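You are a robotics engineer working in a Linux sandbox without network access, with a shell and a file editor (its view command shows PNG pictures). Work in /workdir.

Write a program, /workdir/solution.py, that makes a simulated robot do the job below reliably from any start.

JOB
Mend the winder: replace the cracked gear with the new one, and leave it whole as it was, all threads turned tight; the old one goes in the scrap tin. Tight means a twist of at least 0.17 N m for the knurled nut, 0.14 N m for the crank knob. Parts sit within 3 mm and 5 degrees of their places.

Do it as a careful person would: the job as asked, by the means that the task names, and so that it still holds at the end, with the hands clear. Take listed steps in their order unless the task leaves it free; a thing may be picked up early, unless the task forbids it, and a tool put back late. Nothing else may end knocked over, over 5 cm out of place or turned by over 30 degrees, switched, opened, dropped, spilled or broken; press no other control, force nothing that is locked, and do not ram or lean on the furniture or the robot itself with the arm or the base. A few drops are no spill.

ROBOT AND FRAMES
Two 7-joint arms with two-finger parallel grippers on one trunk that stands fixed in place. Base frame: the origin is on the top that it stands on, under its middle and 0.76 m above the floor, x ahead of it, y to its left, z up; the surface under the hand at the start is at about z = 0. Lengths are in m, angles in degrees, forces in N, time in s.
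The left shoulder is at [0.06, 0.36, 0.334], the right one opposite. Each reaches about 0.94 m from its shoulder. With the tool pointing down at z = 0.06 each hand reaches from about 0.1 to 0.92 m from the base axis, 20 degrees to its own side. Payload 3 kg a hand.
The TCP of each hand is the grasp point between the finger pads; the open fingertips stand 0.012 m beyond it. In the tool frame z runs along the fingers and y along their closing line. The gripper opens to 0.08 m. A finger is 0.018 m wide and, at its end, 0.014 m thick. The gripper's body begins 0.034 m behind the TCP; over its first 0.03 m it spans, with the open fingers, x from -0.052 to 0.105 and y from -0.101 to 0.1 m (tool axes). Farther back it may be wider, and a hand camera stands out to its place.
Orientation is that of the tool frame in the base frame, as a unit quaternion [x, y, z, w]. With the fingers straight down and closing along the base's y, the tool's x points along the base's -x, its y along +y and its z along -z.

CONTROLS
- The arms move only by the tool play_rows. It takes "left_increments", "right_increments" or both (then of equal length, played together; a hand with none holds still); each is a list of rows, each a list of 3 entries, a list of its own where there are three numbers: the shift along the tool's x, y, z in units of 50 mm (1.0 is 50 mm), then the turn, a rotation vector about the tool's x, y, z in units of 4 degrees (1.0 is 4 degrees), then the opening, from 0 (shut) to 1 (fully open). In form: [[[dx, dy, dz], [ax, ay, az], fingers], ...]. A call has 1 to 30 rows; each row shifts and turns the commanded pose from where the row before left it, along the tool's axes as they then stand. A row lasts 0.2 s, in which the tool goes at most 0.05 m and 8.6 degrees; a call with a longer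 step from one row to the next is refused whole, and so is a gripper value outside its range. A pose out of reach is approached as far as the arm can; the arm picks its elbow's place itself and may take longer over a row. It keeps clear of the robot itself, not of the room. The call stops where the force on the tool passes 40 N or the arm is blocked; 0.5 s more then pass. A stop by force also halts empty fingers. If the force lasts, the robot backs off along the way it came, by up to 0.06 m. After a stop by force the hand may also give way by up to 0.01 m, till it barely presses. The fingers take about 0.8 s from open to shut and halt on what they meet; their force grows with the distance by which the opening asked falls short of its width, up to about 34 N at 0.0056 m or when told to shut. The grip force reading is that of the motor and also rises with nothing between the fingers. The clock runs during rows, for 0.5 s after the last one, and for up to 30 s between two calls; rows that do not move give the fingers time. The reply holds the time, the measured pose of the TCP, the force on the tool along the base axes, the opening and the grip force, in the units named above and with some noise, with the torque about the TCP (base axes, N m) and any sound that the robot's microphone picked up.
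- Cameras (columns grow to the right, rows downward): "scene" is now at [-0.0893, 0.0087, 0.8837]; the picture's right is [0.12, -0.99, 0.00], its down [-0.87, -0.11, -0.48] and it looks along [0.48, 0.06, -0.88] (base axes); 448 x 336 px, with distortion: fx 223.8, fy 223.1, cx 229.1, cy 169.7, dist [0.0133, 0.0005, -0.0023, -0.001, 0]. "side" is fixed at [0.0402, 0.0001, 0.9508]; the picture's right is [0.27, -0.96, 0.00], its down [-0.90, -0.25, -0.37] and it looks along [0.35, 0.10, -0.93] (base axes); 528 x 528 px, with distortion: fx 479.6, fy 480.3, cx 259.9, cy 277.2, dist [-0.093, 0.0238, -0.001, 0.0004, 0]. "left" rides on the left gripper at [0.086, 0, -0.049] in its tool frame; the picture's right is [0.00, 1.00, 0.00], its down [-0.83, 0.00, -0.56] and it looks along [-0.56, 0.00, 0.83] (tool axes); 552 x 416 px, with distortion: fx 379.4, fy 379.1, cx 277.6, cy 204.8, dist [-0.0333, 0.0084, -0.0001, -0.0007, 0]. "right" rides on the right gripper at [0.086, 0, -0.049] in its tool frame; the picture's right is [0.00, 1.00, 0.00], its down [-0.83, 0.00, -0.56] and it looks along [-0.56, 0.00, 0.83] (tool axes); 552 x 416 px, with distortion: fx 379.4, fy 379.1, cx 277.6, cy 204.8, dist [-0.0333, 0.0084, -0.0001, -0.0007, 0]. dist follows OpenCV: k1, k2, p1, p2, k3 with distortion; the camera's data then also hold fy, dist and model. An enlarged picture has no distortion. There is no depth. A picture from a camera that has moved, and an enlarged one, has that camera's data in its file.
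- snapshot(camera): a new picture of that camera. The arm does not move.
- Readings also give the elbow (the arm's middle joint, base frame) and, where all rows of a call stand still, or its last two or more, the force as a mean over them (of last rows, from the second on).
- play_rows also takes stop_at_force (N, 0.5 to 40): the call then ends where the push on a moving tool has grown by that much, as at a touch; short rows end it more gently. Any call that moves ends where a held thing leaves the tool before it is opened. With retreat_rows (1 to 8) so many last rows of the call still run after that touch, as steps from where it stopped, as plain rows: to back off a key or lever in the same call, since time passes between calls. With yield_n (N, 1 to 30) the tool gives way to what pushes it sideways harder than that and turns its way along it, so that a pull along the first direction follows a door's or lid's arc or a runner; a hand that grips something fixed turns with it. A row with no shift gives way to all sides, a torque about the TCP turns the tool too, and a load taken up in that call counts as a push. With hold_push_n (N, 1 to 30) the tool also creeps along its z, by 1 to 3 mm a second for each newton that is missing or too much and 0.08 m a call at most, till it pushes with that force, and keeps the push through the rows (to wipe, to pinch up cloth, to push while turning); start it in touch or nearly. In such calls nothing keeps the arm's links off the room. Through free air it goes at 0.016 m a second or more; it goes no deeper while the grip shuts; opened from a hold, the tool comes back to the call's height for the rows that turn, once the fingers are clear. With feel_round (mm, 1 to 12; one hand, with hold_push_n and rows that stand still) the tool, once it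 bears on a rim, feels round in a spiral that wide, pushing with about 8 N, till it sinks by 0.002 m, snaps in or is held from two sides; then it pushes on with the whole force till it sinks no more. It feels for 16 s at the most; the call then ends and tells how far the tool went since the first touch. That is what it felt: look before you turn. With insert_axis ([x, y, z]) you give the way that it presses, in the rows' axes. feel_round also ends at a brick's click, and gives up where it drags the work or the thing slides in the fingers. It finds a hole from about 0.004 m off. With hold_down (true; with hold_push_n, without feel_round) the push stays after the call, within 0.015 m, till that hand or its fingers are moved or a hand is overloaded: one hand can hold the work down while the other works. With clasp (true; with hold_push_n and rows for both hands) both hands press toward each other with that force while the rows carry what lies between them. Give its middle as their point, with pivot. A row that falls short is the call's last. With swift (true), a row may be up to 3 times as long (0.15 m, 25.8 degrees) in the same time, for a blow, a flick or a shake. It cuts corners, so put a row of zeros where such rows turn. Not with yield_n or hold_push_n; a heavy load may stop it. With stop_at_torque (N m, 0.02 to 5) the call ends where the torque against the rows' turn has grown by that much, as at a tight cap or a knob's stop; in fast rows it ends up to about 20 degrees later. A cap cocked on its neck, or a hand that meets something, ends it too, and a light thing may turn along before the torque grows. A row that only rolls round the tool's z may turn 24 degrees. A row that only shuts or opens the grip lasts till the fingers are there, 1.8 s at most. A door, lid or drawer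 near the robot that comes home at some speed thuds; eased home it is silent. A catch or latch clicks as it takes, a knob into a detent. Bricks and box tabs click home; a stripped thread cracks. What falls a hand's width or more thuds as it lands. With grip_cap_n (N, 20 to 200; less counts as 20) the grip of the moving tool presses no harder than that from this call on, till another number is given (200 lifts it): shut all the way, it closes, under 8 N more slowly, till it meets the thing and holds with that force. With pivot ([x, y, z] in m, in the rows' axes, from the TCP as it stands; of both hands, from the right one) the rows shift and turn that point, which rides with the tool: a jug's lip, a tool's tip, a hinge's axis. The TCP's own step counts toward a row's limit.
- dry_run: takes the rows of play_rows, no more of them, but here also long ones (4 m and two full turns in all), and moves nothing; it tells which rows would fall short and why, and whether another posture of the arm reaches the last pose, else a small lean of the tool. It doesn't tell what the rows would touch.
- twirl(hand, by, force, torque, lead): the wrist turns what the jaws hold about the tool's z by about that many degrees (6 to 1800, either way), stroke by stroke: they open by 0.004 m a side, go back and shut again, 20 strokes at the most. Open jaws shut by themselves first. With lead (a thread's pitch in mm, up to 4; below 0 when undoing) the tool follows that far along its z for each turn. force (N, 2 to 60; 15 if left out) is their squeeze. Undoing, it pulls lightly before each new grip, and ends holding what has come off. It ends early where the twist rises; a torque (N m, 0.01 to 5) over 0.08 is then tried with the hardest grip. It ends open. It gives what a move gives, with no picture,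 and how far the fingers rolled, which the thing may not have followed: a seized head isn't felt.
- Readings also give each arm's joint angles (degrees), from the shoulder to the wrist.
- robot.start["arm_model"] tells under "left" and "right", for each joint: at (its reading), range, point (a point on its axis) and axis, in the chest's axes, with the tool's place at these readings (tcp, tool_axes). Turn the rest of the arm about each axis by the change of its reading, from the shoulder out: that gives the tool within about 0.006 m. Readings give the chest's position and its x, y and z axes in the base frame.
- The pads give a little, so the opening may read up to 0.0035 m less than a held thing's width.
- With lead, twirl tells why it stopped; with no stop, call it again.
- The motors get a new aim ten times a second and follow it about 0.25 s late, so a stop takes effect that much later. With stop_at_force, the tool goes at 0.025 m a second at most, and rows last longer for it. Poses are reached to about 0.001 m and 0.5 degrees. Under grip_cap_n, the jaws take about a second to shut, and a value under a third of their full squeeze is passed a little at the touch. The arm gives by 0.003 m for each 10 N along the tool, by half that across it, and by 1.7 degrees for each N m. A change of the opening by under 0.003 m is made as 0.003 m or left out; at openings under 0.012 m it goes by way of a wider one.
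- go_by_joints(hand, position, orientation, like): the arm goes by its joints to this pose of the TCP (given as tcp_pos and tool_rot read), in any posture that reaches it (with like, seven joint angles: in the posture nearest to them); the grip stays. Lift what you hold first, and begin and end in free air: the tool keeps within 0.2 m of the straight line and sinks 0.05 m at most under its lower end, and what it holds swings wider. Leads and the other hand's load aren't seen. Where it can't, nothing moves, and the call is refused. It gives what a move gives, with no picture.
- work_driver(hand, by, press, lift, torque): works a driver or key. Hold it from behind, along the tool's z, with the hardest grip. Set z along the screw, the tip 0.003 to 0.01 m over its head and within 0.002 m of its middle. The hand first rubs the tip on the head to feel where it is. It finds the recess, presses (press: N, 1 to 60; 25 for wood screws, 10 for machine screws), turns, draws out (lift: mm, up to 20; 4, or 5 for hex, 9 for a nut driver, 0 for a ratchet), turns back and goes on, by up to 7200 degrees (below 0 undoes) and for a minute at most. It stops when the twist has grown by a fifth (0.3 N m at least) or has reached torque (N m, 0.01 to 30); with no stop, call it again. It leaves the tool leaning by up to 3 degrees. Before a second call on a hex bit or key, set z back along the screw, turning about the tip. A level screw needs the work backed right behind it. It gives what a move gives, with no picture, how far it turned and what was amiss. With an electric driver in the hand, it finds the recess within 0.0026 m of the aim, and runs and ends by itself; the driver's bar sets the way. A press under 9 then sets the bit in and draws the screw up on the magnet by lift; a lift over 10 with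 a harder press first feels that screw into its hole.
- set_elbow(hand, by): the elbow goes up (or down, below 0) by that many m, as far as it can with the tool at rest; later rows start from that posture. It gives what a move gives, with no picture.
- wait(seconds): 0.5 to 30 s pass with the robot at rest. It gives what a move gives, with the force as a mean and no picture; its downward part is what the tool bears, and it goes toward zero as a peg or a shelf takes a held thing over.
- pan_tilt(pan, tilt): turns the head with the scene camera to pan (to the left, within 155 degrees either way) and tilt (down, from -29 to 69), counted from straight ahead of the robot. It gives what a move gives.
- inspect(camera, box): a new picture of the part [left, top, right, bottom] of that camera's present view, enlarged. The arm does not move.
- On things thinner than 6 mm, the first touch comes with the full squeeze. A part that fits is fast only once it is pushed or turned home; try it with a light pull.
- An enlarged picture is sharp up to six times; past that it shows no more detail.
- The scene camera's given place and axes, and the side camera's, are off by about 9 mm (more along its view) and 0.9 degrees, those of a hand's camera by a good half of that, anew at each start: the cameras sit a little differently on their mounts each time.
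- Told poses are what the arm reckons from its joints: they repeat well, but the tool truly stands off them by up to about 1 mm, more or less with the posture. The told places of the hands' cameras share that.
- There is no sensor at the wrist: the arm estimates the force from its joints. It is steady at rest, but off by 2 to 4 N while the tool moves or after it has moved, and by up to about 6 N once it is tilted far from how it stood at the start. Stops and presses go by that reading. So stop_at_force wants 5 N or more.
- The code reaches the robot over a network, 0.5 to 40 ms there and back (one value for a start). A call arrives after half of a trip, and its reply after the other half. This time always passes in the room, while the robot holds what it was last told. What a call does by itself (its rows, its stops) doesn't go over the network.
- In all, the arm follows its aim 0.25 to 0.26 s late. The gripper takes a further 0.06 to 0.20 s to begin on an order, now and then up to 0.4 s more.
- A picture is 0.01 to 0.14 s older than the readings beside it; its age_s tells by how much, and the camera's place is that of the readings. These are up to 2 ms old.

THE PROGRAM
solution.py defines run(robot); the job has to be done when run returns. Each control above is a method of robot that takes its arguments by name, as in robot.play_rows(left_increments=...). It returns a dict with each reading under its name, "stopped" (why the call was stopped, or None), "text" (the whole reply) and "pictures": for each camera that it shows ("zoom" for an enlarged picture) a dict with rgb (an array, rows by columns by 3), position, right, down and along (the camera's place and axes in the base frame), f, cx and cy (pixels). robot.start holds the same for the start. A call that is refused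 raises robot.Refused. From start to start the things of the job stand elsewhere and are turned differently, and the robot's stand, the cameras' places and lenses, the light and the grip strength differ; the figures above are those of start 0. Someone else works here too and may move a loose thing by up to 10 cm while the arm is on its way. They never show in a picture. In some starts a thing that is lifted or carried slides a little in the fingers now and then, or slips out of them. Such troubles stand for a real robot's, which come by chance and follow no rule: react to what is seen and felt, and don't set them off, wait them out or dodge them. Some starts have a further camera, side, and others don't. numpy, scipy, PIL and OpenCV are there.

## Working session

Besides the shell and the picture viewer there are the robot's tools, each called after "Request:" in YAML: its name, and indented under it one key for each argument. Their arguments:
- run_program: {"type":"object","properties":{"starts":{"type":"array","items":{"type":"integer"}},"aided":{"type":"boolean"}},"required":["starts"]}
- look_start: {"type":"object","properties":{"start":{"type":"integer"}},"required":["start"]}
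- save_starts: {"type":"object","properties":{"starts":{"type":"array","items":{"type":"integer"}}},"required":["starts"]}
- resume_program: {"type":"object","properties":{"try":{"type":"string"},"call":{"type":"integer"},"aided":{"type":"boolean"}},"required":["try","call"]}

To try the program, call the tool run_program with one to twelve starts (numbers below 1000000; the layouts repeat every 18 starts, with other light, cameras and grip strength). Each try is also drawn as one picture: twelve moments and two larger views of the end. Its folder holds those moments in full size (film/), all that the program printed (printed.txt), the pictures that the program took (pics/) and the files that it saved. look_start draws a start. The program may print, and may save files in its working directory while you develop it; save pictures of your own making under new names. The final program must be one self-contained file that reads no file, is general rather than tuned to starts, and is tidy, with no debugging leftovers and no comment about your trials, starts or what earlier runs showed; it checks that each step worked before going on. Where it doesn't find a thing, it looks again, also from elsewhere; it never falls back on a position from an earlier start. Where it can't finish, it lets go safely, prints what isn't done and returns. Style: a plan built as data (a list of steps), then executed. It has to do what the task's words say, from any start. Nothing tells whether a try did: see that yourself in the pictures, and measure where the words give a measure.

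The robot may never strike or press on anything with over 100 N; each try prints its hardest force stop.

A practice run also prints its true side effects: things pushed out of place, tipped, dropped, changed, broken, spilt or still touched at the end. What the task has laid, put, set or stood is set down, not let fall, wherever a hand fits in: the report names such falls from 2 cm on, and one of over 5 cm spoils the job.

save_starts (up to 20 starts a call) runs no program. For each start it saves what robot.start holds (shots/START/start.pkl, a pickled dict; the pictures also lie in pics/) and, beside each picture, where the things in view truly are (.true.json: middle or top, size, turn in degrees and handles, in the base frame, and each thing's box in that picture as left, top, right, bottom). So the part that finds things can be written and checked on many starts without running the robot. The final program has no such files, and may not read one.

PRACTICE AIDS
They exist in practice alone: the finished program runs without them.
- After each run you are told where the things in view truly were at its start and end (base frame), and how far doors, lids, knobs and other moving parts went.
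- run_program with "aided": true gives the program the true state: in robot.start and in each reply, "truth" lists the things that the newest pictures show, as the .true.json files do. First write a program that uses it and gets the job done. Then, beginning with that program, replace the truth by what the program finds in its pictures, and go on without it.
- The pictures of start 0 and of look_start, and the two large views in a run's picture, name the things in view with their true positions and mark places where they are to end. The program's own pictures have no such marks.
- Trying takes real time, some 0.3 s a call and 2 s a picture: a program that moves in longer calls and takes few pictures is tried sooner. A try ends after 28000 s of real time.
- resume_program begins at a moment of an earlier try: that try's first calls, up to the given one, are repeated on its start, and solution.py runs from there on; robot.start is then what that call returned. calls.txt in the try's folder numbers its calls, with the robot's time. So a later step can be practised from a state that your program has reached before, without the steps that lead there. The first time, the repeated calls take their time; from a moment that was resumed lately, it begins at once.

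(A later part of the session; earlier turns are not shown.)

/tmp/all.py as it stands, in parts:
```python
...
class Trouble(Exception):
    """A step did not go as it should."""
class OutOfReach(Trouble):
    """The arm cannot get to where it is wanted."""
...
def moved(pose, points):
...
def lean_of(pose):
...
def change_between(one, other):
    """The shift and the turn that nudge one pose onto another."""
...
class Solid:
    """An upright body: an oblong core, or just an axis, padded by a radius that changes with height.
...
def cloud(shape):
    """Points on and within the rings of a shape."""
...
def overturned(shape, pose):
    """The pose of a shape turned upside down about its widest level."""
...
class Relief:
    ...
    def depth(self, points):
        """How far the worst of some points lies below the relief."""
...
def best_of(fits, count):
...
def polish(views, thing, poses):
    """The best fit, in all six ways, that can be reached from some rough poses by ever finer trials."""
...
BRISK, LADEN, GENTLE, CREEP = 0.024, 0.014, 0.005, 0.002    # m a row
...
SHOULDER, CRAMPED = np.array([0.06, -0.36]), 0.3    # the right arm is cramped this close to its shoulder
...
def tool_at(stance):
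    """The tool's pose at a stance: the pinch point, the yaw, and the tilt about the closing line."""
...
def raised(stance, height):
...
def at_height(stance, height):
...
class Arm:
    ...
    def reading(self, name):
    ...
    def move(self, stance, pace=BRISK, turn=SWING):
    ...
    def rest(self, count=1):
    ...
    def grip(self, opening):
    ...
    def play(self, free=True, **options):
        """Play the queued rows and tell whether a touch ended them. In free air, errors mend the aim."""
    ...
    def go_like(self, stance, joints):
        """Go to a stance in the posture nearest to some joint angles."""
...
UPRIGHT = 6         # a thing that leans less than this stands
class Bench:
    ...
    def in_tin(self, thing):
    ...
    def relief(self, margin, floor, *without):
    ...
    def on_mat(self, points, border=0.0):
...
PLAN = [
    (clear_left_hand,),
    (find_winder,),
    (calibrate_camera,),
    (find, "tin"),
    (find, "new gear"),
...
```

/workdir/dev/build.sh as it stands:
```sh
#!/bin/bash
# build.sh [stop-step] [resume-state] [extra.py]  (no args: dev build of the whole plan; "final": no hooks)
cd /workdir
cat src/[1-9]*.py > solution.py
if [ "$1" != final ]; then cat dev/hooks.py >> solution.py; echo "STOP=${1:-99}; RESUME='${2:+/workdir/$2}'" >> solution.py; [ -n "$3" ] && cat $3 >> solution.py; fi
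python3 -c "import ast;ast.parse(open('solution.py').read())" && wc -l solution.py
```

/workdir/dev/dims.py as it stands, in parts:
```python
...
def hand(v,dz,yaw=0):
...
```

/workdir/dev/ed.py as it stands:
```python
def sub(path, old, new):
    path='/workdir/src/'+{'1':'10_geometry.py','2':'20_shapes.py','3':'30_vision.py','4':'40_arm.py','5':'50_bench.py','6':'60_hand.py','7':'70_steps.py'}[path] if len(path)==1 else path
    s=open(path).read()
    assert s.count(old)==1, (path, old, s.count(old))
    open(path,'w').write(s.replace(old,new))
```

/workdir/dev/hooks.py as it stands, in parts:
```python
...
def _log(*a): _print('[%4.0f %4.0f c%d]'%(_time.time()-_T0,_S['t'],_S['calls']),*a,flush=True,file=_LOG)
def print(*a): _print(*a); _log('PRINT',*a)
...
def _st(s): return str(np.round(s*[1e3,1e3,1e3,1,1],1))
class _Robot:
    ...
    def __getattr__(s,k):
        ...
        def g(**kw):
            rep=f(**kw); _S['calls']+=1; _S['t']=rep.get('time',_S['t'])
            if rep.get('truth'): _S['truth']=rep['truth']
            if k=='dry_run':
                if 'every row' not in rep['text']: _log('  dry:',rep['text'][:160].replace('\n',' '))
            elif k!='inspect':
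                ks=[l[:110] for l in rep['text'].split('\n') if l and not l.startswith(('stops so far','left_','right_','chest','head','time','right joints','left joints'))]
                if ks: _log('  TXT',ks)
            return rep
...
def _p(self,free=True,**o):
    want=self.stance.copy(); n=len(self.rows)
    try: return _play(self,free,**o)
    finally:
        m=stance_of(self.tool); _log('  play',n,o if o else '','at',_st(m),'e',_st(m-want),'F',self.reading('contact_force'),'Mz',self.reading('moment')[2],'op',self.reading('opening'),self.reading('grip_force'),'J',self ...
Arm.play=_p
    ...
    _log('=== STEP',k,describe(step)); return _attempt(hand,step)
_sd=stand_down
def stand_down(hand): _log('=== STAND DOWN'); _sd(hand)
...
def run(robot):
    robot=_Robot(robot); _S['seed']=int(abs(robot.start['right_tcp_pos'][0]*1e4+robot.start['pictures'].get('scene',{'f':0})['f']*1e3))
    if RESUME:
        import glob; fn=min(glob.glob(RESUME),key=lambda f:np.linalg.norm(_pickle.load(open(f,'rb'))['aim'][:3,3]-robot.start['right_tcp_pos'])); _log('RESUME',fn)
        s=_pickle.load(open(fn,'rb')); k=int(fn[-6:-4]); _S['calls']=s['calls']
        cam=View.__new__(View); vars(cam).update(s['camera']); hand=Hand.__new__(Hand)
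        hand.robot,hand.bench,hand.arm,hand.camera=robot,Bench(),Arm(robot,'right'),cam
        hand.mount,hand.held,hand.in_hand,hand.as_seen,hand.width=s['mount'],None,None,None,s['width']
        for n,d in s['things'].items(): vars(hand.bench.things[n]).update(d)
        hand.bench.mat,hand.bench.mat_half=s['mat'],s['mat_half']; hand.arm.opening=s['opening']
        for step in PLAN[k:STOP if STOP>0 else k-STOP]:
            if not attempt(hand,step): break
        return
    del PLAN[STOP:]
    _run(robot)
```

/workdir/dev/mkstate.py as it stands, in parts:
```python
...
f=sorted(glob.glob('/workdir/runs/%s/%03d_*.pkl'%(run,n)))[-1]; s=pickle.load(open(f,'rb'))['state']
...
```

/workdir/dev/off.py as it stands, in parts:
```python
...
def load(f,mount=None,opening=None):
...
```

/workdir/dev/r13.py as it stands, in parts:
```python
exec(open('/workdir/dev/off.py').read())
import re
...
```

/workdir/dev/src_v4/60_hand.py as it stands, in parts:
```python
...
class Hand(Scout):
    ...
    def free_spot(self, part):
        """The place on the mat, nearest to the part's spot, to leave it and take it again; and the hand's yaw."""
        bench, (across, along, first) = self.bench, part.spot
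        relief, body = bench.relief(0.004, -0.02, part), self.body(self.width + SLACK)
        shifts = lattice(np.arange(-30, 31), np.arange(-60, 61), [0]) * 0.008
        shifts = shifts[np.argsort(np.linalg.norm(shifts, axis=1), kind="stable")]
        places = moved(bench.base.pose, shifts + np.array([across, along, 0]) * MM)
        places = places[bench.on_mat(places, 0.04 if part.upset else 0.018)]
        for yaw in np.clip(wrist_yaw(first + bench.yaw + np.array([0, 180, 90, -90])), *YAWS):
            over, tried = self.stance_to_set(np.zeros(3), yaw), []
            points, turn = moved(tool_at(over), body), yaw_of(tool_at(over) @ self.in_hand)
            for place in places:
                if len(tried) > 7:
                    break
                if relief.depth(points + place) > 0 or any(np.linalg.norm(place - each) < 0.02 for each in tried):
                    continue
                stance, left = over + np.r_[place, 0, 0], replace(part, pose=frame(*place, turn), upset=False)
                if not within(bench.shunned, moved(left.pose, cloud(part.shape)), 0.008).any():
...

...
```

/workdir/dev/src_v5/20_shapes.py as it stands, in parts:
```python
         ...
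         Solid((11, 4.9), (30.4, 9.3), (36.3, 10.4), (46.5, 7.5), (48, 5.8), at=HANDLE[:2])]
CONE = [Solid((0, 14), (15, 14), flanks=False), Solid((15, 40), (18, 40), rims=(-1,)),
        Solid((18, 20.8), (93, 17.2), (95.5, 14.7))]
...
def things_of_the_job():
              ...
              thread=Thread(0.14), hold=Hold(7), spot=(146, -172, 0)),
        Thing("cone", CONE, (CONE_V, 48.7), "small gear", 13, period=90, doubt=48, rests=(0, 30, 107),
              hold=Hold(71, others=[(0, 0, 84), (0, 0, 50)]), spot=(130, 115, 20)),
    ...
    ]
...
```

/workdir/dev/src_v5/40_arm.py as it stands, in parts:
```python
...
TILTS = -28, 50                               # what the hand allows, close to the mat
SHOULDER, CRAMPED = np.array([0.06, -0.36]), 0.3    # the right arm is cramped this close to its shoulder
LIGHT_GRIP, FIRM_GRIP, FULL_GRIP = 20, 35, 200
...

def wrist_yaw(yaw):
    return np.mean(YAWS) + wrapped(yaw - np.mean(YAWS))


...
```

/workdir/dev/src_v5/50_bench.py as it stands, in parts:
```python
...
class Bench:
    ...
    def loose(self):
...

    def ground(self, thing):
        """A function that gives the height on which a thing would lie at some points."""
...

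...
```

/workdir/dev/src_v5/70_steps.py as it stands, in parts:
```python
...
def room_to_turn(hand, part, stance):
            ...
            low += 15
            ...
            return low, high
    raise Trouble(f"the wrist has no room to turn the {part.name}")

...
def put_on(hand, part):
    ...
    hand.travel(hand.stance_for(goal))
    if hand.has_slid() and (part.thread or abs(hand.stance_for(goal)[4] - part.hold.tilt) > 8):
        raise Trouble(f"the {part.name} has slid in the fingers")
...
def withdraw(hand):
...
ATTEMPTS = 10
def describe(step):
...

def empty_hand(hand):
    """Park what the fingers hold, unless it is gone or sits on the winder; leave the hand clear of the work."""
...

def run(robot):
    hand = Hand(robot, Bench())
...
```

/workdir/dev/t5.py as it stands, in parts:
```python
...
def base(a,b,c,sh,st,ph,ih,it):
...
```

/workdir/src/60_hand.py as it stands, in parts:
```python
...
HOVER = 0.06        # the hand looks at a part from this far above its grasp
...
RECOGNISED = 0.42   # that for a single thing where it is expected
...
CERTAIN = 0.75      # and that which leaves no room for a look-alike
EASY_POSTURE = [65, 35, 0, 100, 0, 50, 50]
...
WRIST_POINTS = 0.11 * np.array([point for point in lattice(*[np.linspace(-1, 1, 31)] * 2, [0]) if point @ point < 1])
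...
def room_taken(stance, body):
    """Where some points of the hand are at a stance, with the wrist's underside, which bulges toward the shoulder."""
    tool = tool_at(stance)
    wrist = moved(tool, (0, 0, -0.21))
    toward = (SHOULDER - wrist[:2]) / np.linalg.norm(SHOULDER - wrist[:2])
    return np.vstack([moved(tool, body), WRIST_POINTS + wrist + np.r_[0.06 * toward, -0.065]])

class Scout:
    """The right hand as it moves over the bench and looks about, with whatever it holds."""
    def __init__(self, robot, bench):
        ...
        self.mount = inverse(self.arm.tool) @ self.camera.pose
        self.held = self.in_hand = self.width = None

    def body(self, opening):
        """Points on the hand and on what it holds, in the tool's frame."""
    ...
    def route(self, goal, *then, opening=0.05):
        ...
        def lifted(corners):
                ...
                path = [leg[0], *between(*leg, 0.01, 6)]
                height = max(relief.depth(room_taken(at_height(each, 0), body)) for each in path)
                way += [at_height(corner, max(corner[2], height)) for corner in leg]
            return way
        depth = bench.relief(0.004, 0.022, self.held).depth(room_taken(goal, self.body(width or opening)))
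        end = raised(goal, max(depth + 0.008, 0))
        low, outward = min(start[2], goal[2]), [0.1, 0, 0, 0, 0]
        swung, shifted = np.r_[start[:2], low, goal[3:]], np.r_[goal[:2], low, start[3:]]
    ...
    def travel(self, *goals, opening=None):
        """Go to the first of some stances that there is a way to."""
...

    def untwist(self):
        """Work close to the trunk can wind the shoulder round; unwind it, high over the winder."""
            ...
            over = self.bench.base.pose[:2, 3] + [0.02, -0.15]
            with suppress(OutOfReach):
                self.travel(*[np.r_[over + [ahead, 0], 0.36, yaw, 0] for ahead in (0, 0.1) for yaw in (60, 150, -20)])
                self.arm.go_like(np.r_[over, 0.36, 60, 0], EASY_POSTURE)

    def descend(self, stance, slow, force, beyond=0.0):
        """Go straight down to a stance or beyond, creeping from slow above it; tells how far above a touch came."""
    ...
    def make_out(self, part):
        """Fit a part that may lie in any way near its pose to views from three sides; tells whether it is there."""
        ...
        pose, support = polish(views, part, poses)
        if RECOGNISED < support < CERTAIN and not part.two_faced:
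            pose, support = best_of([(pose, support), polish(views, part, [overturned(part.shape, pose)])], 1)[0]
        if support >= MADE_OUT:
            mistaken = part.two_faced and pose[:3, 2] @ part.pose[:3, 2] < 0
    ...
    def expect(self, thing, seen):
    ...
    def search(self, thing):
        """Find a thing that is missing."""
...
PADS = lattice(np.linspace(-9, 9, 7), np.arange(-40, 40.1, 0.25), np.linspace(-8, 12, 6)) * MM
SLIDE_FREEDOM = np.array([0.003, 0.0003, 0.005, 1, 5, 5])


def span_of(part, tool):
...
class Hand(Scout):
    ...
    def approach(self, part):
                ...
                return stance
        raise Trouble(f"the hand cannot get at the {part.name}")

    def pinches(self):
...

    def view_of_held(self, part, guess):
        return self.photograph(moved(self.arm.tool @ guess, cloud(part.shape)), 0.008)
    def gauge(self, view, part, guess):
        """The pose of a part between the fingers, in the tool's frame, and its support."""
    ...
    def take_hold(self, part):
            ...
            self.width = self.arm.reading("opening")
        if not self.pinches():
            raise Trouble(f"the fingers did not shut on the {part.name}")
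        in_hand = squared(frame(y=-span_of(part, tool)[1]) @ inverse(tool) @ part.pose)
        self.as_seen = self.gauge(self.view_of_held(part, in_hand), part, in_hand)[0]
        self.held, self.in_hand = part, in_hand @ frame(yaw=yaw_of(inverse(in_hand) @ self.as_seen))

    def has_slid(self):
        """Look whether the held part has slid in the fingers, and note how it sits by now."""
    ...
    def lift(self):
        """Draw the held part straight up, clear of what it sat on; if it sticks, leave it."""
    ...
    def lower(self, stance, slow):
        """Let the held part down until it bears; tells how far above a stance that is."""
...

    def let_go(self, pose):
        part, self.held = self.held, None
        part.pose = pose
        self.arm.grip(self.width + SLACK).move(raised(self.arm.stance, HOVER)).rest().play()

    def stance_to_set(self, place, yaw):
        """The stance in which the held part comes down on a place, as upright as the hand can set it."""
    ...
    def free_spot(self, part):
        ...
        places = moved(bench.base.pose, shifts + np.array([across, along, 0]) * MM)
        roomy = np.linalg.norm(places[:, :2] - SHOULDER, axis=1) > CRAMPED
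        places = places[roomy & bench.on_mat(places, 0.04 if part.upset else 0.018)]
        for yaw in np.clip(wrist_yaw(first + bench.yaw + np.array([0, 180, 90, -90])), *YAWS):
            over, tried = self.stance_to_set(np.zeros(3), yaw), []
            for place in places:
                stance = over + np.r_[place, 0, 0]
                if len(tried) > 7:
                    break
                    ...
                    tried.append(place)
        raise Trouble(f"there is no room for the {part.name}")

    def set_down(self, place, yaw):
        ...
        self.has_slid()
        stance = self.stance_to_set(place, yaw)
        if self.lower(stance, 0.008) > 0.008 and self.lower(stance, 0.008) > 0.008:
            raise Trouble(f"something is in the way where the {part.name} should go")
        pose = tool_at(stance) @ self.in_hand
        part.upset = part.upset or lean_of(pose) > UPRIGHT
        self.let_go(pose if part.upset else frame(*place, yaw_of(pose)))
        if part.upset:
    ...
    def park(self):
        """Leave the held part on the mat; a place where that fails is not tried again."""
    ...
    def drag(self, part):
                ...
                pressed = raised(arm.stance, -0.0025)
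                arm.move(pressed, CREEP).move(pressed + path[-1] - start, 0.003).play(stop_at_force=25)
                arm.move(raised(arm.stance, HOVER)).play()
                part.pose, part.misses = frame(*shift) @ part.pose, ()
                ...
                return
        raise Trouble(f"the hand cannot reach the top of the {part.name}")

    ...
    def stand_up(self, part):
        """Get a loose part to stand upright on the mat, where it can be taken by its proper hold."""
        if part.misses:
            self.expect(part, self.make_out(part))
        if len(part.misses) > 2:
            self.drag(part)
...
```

View /workdir/v/a.png

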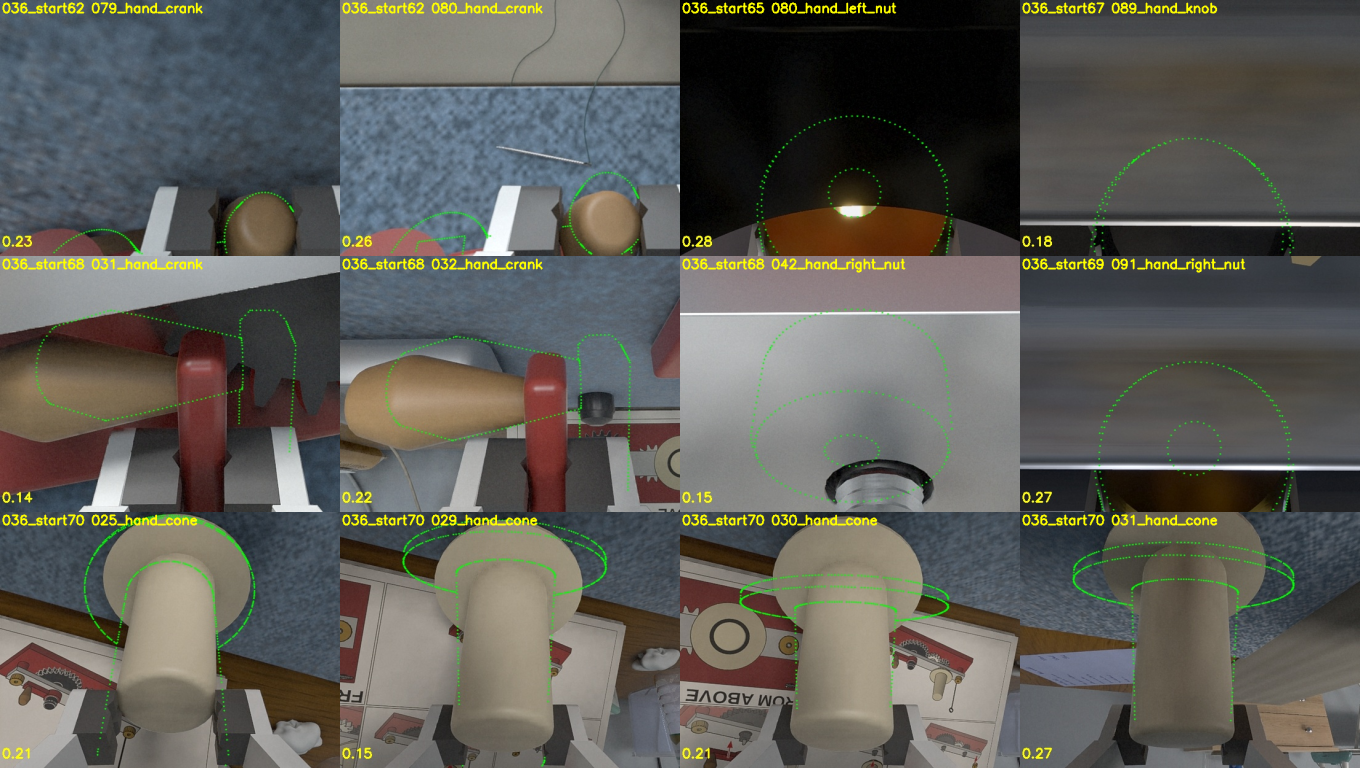

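```bash
cd /workdir; python3 - <<'E'
exec(open('dev/ed.py').read())
# cone model
sub('2','''CONE = [Solid((0, 14), (15, 14), flanks=False),''','''CONE = [Solid((0, 21.7), (15, 21), flanks=False),''')
sub('2','rests=(0, 30, 107)','rests=(0, 42, 107)')
# look-alike
sub('6','''        if RECOGNISED < support < CERTAIN and not part.two_faced:
            pose, support = best_of([(pose, support), polish(views, part, [overturned(part.shape, pose)])], 1)[0]
''','''        twin = overturned(part.shape, pose)
        if RECOGNISED < support < CERTAIN and 180 in part.rests and not bench.is_sunk(part, twin):
            pose, support = best_of([(pose, support), polish(views, part, [twin])], 1)[0]
''')
sub('5','''    def ground(self, thing):''','''    def is_sunk(self, thing, pose):
        return moved(pose, cloud(thing.shape))[:, 2].min() < self.floor - 0.005

    def ground(self, thing):''')
# sag
sub('6','''        self.held = self.in_hand = self.width = None
''','''        self.held = self.in_hand = self.width = None
        self.sag = 0.0      # how much lower than noted the held part may hang
''')
sub('6','''                height = max(relief.depth(room_taken(at_height(each, 0), body)) for each in path)
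''','''                height = self.sag + max(relief.depth(room_taken(at_height(each, 0), body)) for each in path)
''')
sub('6','''        end = raised(goal, max(depth + 0.008, 0))
''','''        end = raised(goal, max(depth + 0.008 + self.sag, 0))
''')
sub('6','''SLIDE_FREEDOM = np.array([0.003, 0.0003, 0.005, 1, 5, 5])
''','''SLIDE_FREEDOM = np.array([0.003, 0.0003, 0.005, 1, 5, 5])
SAG = 0.03          # a part can slide this far without leaving the fingers
''')
sub('6','''    def view_of_held(self, part, guess):''','''    def holds_on(self):
        """Whether the part is still in the fingers; if their opening has changed, it may hang anyhow."""
        if not self.pinches():
            self.width, self.sag = self.arm.reading("opening"), SAG
        return self.width > 0.005

    def view_of_held(self, part, guess):''')
sub('6','''        self.as_seen = self.gauge(self.view_of_held(part, in_hand), part, in_hand)[0]
''','''        seen, support = self.gauge(self.view_of_held(part, in_hand), part, in_hand)
        self.as_seen = seen if support >= RECOGNISED else in_hand
''')
sub('6','''        if not self.pinches():
            raise Trouble(f"the {part.name} has slipped")
        view = self.view_of_held(part, self.as_seen)
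        seen, support = self.gauge(view, part, self.as_seen)
''','''        if not self.holds_on():
            raise Trouble(f"the {part.name} has slipped out of the fingers")
        view = self.view_of_held(part, self.as_seen)
        seen, support = self.gauge(view, part, self.as_seen)
        self.sag = 0.0 if support >= RECOGNISED else SAG
        if self.sag:
            return True
''')
sub('6','''    def let_go(self, pose):
        part, self.held = self.held, None
        part.pose = pose
''','''    def give_up(self, pose):
        """Note that the held part is no longer in hand, but at a pose."""
        self.held.pose, self.held, self.sag = pose, None, 0.0

    def let_go(self, pose):
        self.give_up(pose)
''')
sub('6','''        stance = self.stance_to_set(place, yaw)
        if self.lower(stance, 0.008) > 0.008 and self.lower(stance, 0.008) > 0.008:
            raise Trouble(f"something is in the way where the {part.name} should go")
        pose = tool_at(stance) @ self.in_hand
        part.upset = part.upset or lean_of(pose) > UPRIGHT
''','''        stance, doubt = self.stance_to_set(place, yaw), 0.008 + self.sag
        if self.lower(stance, doubt) > doubt and self.lower(stance, doubt) > doubt:
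            raise Trouble(f"something is in the way where the {part.name} should go")
        pose = tool_at(stance) @ self.in_hand
        part.upset = part.upset or self.sag > 0 or lean_of(pose) > UPRIGHT
''')
sub('7','''    if hand.has_slid() and (part.thread or abs(''','''    if hand.has_slid() and (hand.sag or part.thread or abs(''')
# roomy by the wrist
sub('6','''        roomy = np.linalg.norm(places[:, :2] - SHOULDER, axis=1) > CRAMPED
        places = places[roomy & bench.on_mat(places, 0.04 if part.upset else 0.018)]
''','''        places = places[bench.on_mat(places, 0.04 if part.upset else 0.018)]
''')
sub('6','''            for place in places:
                stance = over + np.r_[place, 0, 0]
''','''            for place in places[np.linalg.norm((places + wrist_at(over))[:, :2] - SHOULDER, axis=1) > CRAMPED]:
                stance = over + np.r_[place, 0, 0]
''')
sub('6','''    tool = tool_at(stance)
    wrist = moved(tool, (0, 0, -0.21))
    toward = (SHOULDER - wrist[:2]) / np.linalg.norm(SHOULDER - wrist[:2])
    return np.vstack([moved(tool, body), WRIST_POINTS''','''    wrist = wrist_at(stance)
    toward = (SHOULDER - wrist[:2]) / np.linalg.norm(SHOULDER - wrist[:2])
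    return np.vstack([moved(tool_at(stance), body), WRIST_POINTS''')
sub('4','''def wrist_yaw(yaw):''','''def wrist_at(stance):
    return moved(tool_at(stance), (0, 0, -0.21))


def wrist_yaw(yaw):''')
sub('4','''# the right arm is cramped this close to its shoulder''','''# the arm is cramped with its wrist this close to its shoulder''')
# out of reach
sub('6','''        raise Trouble(f"there is no room for the {part.name}")''','''        raise OutOfReach(f"there is no room for the {part.name}")''')
sub('6','''        raise Trouble(f"the hand cannot reach the top of the {part.name}")''','''        raise OutOfReach(f"the hand cannot reach the top of the {part.name}")''')
sub('6','''        raise Trouble(f"the hand cannot get at the {part.name}")''','''        raise OutOfReach(f"the hand cannot get at the {part.name}")''')
sub('7','''    raise Trouble(f"the wrist has no room''','''    raise OutOfReach(f"the wrist has no room''')
sub('6','''                arm.move(pressed, CREEP).move(pressed + path[-1] - start, 0.003).play(stop_at_force=25)
''','''                with suppress(OutOfReach):
                    arm.move(pressed, CREEP).move(pressed + path[-1] - start, 0.003).play(stop_at_force=25)
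''')
sub('6','''        if part.misses:
            self.expect(part, self.make_out(part))
        if len(part.misses) > 2:''','''        if len(part.misses) > 2:''')
E
sed -i "s/'J',self.reading('joint angles')\[\[0,2,6\]\].round())/'J',self.reading('joint angles').round())/" dev/hooks.py; awk 'length>120{print FILENAME": "FNR": "length}' src/*.py; cat dev/fk.py | head -40; python3 -c "
import pickle;s=pickle.load(open('shots/0/start.pkl','rb'));print([j['range'] for j in s['arm_model']['right']['joints']] if 'joints' in s['arm_model']['right'] else s['arm_model']['right'])"; grep -c . runs/036_start69/calls.txt; sed -n '1240,1243p' runs/036_start69/calls.txt | cut -c1-300
```

```text
import pickle,numpy as np
from scipy.spatial.transform import Rotation as R
from scipy.optimize import least_squares
np.set_printoptions(suppress=True,precision=3,linewidth=200)
d=pickle.load(open('/workdir/shots/0/start.pkl','rb'))
def fk(side,q):
    m=d['arm_model'][side]; T=np.eye(4); pts=[]
    for k in range(7):
        pts.append((T@np.r_[m['point'][k],1])[:3]+[0,0,.334])
        S=np.eye(4); S[:3,:3]=R.from_rotvec(np.array(m['axis'][k])*(q[k]-m['at'][k]),degrees=True).as_matrix(); p=np.array(m['point'][k]); S[:3,3]=p-S[:3,:3]@p; T=T@S
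    A=np.eye(4); A[:3,:3]=np.array(m['tool_axes']).T; A[:3,3]=m['tcp']; A=T@A; A[2,3]+=.334
    return A,np.array(pts)
def ik(side,pos,yaw,j1,q0):
    goal=R.from_euler('z',yaw,degrees=True)*R.from_euler('y',180,degrees=True)
    def e(q):
        A,_=fk(side,q); return np.r_[(A[:3,3]-pos)*1000,(R.from_matrix(A[:3,:3]).inv()*goal).as_rotvec(degrees=True)*5,q[0]-j1]
    r=least_squares(e,q0); return r.x,np.abs(r.fun).max()
if __name__=='__main__':
  for pos in ([.33,.60,.39],[.30,.70,.42],[.40,.62,.45]):
    for j1 in (-42,-20,0,25,45):
        q,e=ik('left',np.array(pos),0,j1,np.array([j1,-25,-60,130,-20,70,-30.])); print(pos,j1,q.round(0),'%.1f'%e,'elbow',fk('left',q)[1][3])
{'at': [26.26, 16.85, 5.32, 93.43, -1.64, 69.77, 31.88], 'range': [[-164.0, 164.0], [-99.0, 99.0], [-164.0, 164.0], [6.0, 174.0], [-164.0, 164.0], [-33.0, 179.0], [-209.0, 119.0]], 'point': [[0.06, -0.36, 0.0], [0.06, -0.36, 0.0], [0.1422, -0.3195, 0.3025], [0.2093, -0.2778, 0.2787], [0.5406, -0.0743, 0.2234], [0.5406, -0.0743, 0.2234], [0.6153, -0.0277, 0.1165]], 'axis': [[0.0, 0.0, 1.0], [-0.4424, 0.8968, 0.0], [0.26, 0.1283, 0.9571], [-0.52, 0.8537, 0.0269], [0.7966, 0.4961, -0.3454], [-0.5287, 0.8488, 0.0], [0.0004, 0.0002, -1.0]], 'slides': [False, False, False, False, False, False, False], 'tcp': [0.6154, -0.0277, 0.0165], 'tool_axes': [[-1.0, -0.0007, -0.0004], [-0.0007, 1.0, 0.0002], [0.0004, 0.0002, -1.0]]}
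1327
1240 1142.7 s dry_run
1241 1150.0 s dry_run
1242 1150.0 s dry_run
1243 1150.0 s dry_run
```

```bash
cd /workdir; cat > dev/r14.py <<'E'
exec(open('/workdir/dev/off.py').read())
import re
sys.path.insert(0,'/workdir/dev'); from fk import fk
def solve(st,J,q0):
    goal=tool_at(st)
    def e(x):
        q=np.array([J[0],x[0],J[1],x[1],x[2],x[3],J[2]]); A,_=fk('right',q); s,t=change_between(A,goal); return np.r_[s*200,t]
    best=None
    for x0 in ([q0[1],q0[3],q0[4],q0[5]],[40,110,120,20],[40,110,-120,20],[40,110,0,50]):
        r=least_squares(e,x0,bounds=([-99,6,-164,-33],[99,174,164,179]),max_nfev=30)
        if best is None or r.cost<best.cost: best=r
        if best.cost<15: break
    x=best.x; return np.array([J[0],x[0],J[1],x[1],x[2],x[3],J[2]]),best.cost
for run,lo,hi,every in [a.split(':') for a in sys.argv[1:]]:
    q=np.array(EASY_POSTURE,float); Q=[]; n=0
    for l in open('/workdir/runs/%s/log.txt'%run):
        m=re.search(r'c(\d+)\]\s+play.* at \[([^]]*)\].* J \[([^]]*)\]',l)
        if not m or not int(lo)<=int(m[1])<=int(hi): continue
        n+=1
        if n%int(every): continue
        st=np.array(m[2].split(),float)/[1e3,1e3,1e3,1,1]
        if st[1]>0.55: continue
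        q,c=solve(st,np.array(m[3].split(),float),q); Q.append(q)
        if int(hi)<9000: print(m[1],(st*[1e3,1e3,1e3,1,1]).round(),q.round(),'%.0f'%c)
    print(run,'min',np.min(Q,0).round(),'max',np.max(Q,0).round())
E
python3 dev/r14.py 036_start69:1080:1330:2 036_start64:925:1166:2 036_start66:590:625:2 032_start100:0:9999:6 032_start101:0:9999:6 032_start104:0:9999:6 032_start107:0:9999:6 032_start109:0:9999:6
```

```text
1084 [ 381. -180.   21.  180.   50.] [  98.   33.  -48.  155. -143.   31.   23.] 0
1087 [ 384. -181.   95.  210.   -0.] [  51.   23.  -28.  129. -159.  -32.  -22.] 0
1151 [ 383. -180.   81.  180.   -0.] [  53.   26.  -30.  129. -155.  -31.    3.] 0
1162 [ 383. -179.   20.  180.   -0.] [  45.   33.  -23.  128. -148.  -24.   -4.] 0
1189 [ 351. -132.   52.  180.   50.] [  99.   19.  -46.  158. -126.   34.    2.] 0
1192 [ 350. -132.   81.  180.   50.] [ 100.    9.  -49.  161. -121.   38.  -10.] 0
1197 [ 350. -132.   94.  105.   -0.] [  70.   26.  -39.  131. -149.  -32.   82.] 0
1272 [ 350. -133.  113.  105.    0.] [  60.   21.  -26.  129. -164.  -33.   96.] 0
1304 [ 348. -133.  115.  105.   -0.] [  60.   20.  -26.  130. -164.  -33.   96.] 0
036_start69 min [  45.    9.  -49.  128. -164.  -33.  -22.] max [ 100.   33.  -23.  161. -121.   38.   96.]
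930 [352. 386.  61. 200.  50.] [ 97.  65. -35.  78. -37.  23. -81.] 0
933 [347. 378. 172. 210.   0.] [  66.   60.    6.   47.   -5.   73. -140.] 0
939 [346. 378. 172.  -0.  -0.] [ 81.  60. -24.  51.  21.  72.  62.] 0
1165 [348. 370. 196.  97.   5.] [ 70.  73.  -5.  18.   2.  93. -29.] 0
036_start64 min [  66.   60.  -35.   18.  -37.   23. -140.] max [97. 73.  6. 78. 21. 93. 62.]
594 [406. -99. 190. 105.  -0.] [ 51.  -7. -14. 149.  -2.  38. -66.] 0
602 [ 414. -116.   86.  255.   12.] [ 129.  -39. -111.  149.  -72.   27. -175.] 0
609 [363. -92.  20.  84. -12.] [ 160.  -35. -139.  147.  -86.   11.   16.] 0
612 [363. -92.  47.  84. -12.] [ 146.  -36. -125.  150.  -80.   17.    9.] 0
618 [ 346. -118.   26.    0.  -28.] [ 131.  -69. -110.  159. -128.   75.  119.] 0
620 [ 345. -119.   75.    0.  -28.] [ 124.  -71. -100.  163. -121.   78.  114.] 0
036_start66 min [  51.  -71. -139.  147. -128.   11. -175.] max [160.  -7. -14. 163.  -2.  78. 119.]
032_start100 min [  26.   11.  -36.   72.  -23.    6. -177.] max [ 94.  60.  29. 158.  39.  58. 103.]
032_start101 min [  22.    1.  -33.   87.  -23.    5. -177.] max [ 87.  46.  28. 171.  39.  49. 113.]
032_start104 min [ -64.  -65.  -60.   90.  -26.   17. -199.] max [109.  48. 123. 169. 103.  93.  96.]
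032_start107 min [ -75.  -10.  -66.  100.  -31.    9. -208.] max [104.  43. 124. 171.  64.  44.  93.]
032_start109 min [ -68.  -44.  -40.   77.  -23.    3. -186.] max [104.  58. 138. 174.  64.  57. 106.]
```

```bash
cd /workdir; python3 - <<'E'
exec(open('dev/ed.py').read())
s=open('src/60_hand.py').read()
a=s.index('    def untwist(self):'); b=s.index('    def descend(self')
s=s[:a]+'''    def is_twisted(self):
        """Work close to the trunk can wind the shoulder round, or flip the wrist."""
        return (np.abs(self.arm.reading("joint angles") - EASY_POSTURE)[:6:2] > [65, 70, 90]).any()

    def untwist(self):
        """Bring the arm back into its easy posture, high over the winder."""
        arm, over = self.arm, np.r_[self.bench.base.pose[:2, 3] + [0.02, -0.15], 0.36]
        try:
            self.travel(*[np.r_[over + [ahead, 0, 0], yaw, 0] for ahead in (0, 0.1) for yaw in (60, arm.stance[3])])
        except OutOfReach:
            with suppress(OutOfReach):
                arm.move(at_height(arm.stance, over[2]), LADEN).play()
        for yaw in (60, 150, -20) if arm.height > 0.3 else ():
            with suppress(self.robot.Refused):
                arm.go_like(np.r_[over, yaw, 0], [*EASY_POSTURE[:6], EASY_POSTURE[6] - yaw])
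                return

'''+s[b:]
open('src/60_hand.py','w').write(s)
s=open('src/70_steps.py').read()
a=s.index('def empty_hand(hand):'); b=s.index('def run(robot):')
s=s[:a]+'''def get_clear(hand):
    """Draw the hand up from the work, with the part that it holds unless that is gone or sits on the winder."""
    arm = hand.arm
    arm.rows = []
    if hand.held:
        arm.rest(3).play(free=False)
        if hand.held.mounted or not hand.holds_on():
            hand.held.missing = True
            hand.give_up(arm.tool @ hand.in_hand)
    with suppress(OutOfReach):
        if hand.held:
            hand.lift()
        elif arm.stance[2] < 0.2:
            arm.grip(arm.reading("opening") + 0.008).move(raised(arm.stance, HOVER), GENTLE).play(stop_at_force=15)


def get_ready(hand, trouble):
    """Begin a try at a step with an easy arm, empty fingers and nothing missing, after whatever trouble."""
    bench = hand.bench
    if trouble:
        get_clear(hand)
        for part in bench.loose():
            part.missing |= part.upset and part is not hand.held
    if bench.mat is not None and (isinstance(trouble, OutOfReach) or hand.is_twisted()):
        hand.untwist()
    if hand.held:
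        hand.park()
    for thing in bench.things.values():
        if thing.missing:
            hand.search(thing)


def attempt(hand, step):
    """Carry out a step, recovering from its troubles; tells whether it got done."""
    trouble = None
    for _ in range(ATTEMPTS):
        try:
            get_ready(hand, trouble)
            step[0](hand, *[hand.bench.things[name] for name in step[1:]])
            return True
        except (Trouble, hand.robot.Refused) as error:
            trouble = error
            print(f"{describe(step)}: {trouble}")
    return False


def stand_down(hand):
    """Give up safely: put down whatever is still held, if need be on what is right below, and withdraw."""
    with suppress(Trouble, hand.robot.Refused):
        get_clear(hand)
        if hand.held:
            hand.park()
    with suppress(Trouble, hand.robot.Refused):
        if hand.held:
            hand.descend(at_height(hand.arm.stance, hand.bench.floor), 0.03, 6)
            hand.let_go(hand.arm.tool @ hand.in_hand)
        if hand.bench.mat is not None:
            withdraw(hand)


'''+s[b:]
open('src/70_steps.py','w').write(s)
E
grep -n "EASY_POSTURE =" src/*; grep -n "def loose" -A4 src/50_bench.py; grep -h "TXT.*go\|joints" runs/032_start104/log.txt | head -5;  grep -h "play" runs/032_start104/log.txt | sed -n '1,400p' | awk '/360\.[0-9] +60|359\.[0-9] +60/' | head -3
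```

```text
src/60_hand.py:12:EASY_POSTURE = [65, 35, 0, 100, 0, 50, 50]
29:    def loose(self):
30-        return [thing for thing in self.things.values() if thing.hold and not (thing.mounted or self.in_tin(thing))]
31-
32-    def in_tin(self, thing):
33-        return np.abs(change_between(self.things["tin"].pose, thing.pose)[0][:2]).max() < 0.03
[ 155   76 c80]   play 16  at [374.2 -69.6 360.2  60.1   0.1] e [-0.1 -0.3  0.2  0.1  0.1] F [-0.4  0.4  1.5] Mz -0.05 op 0.0799 0.1 J [-41.  60. -61.]
[1055  490 c278]   play 15  at [373.3 -70.3 360.1  60.   -0.4] e [-0.9  0.4  0.1  0.  -0.4] F [-1.3  0.8  0.3] Mz 0.01 op 0.031 0.0 J [-29.  57. -51.]
```

```bash
cd /workdir; python3 - <<'E'
exec(open('dev/ed.py').read())
sub('7','''        for part in bench.loose():
            part.missing |= part.upset and part is not hand.held
''','''        for part in bench.things.values():
            part.missing |= part.upset and part is not hand.held and not bench.in_tin(part)
''')
s=open('dev/hooks.py').read()
s=s.replace("s['mount'],None,None,None,s['width']","s['mount'],None,None,None,s['width']; hand.sag=0.0")
s=s.replace("_sd=stand_down","_ut=Scout.untwist\ndef _u(self):\n    j=self.arm.reading('joint angles'); _ut(self); _log('UNTWIST',j.round(),'->',self.arm.reading('joint angles').round(),_st(self.arm.stance))\nScout.untwist=_u\n_sd=stand_down")
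s=s.replace("            rep=f(**kw); _S['calls']+=1;","            try: rep=f(**kw)\n            except s.Refused as e: _log('REFUSED',k,str(e)[:200]); raise\n            _S['calls']+=1;")
open('dev/hooks.py','w').write(s)
E
rm -rf dev/st/*; python3 dev/mkstate.py 036_start69 93 16; python3 dev/mkstate.py 036_start66 99 18; python3 dev/mkstate.py 036_start64 119 21; python3 dev/mkstate.py 036_start61 125 21;  grep -n "=== STEP 5" runs/036_start70/log.txt; cp runs/036_start70/state_05.pkl /tmp/; dev/build.sh -1 'dev/st/*/state_*.pkl'
```

```text
/workdir/runs/036_start69/093_out1_right_nut.pkl dev/st/036_start69/state_16.pkl call 1240 None {'right nut': (True, False)}
/workdir/runs/036_start66/099_out2_crank.pkl dev/st/036_start66/state_18.pkl call 598 None {'crank': (True, False)}
/workdir/runs/036_start64/119_out2_cone.pkl dev/st/036_start64/state_21.pkl call 940 None {'cone': (True, False)}
/workdir/runs/036_start61/125_out2_cone.pkl dev/st/036_start61/state_21.pkl call 775 None {'cone': (True, False)}
60:[ 175   93 c75] === STEP 5 take off cone
2071 solution.py
```

```bash
cd /workdir; cat > dev/x2.py <<'E'
DROP_P=1.0
E
cat dev/drop.py >> dev/x2.py; cat >> dev/x2.py <<'E'

def flip_test(hand):
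    arm=hand.arm; o=hand.bench.base.pose[:3,3]
    def mv(*s):
        with suppress(OutOfReach): arm.move(np.array(s,float)).play()
    hand.travel(np.r_[0.377,-0.179,0.2,0,0],opening=0.04)
    mv(0.377,-0.179,0.13,0,-26); mv(0.381,-0.18,0.13,180,50); mv(0.381,-0.18,0.09,180,50); mv(0.383,-0.18,0.11,210,0); mv(0.35,-0.132,0.12,180,50); mv(0.35,-0.132,0.13,105,0)
    _log('FLIPPED?',arm.reading('joint angles'),hand.is_twisted()); hand.untwist()
    hand.travel(np.r_[0.414,-0.116,0.16,255,12],opening=0.04); mv(0.363,-0.092,0.13,84,-12); mv(0.346,-0.118,0.12,0,-28)
    _log('WOUND?',arm.reading('joint angles'),hand.is_twisted()); hand.untwist()
PLAN[6:]=[(put_on,'cone'),(flip_test,),(withdraw,)]
E
dev/build.sh 99 "" dev/x2.py
```

```text
2100 solution.py
```

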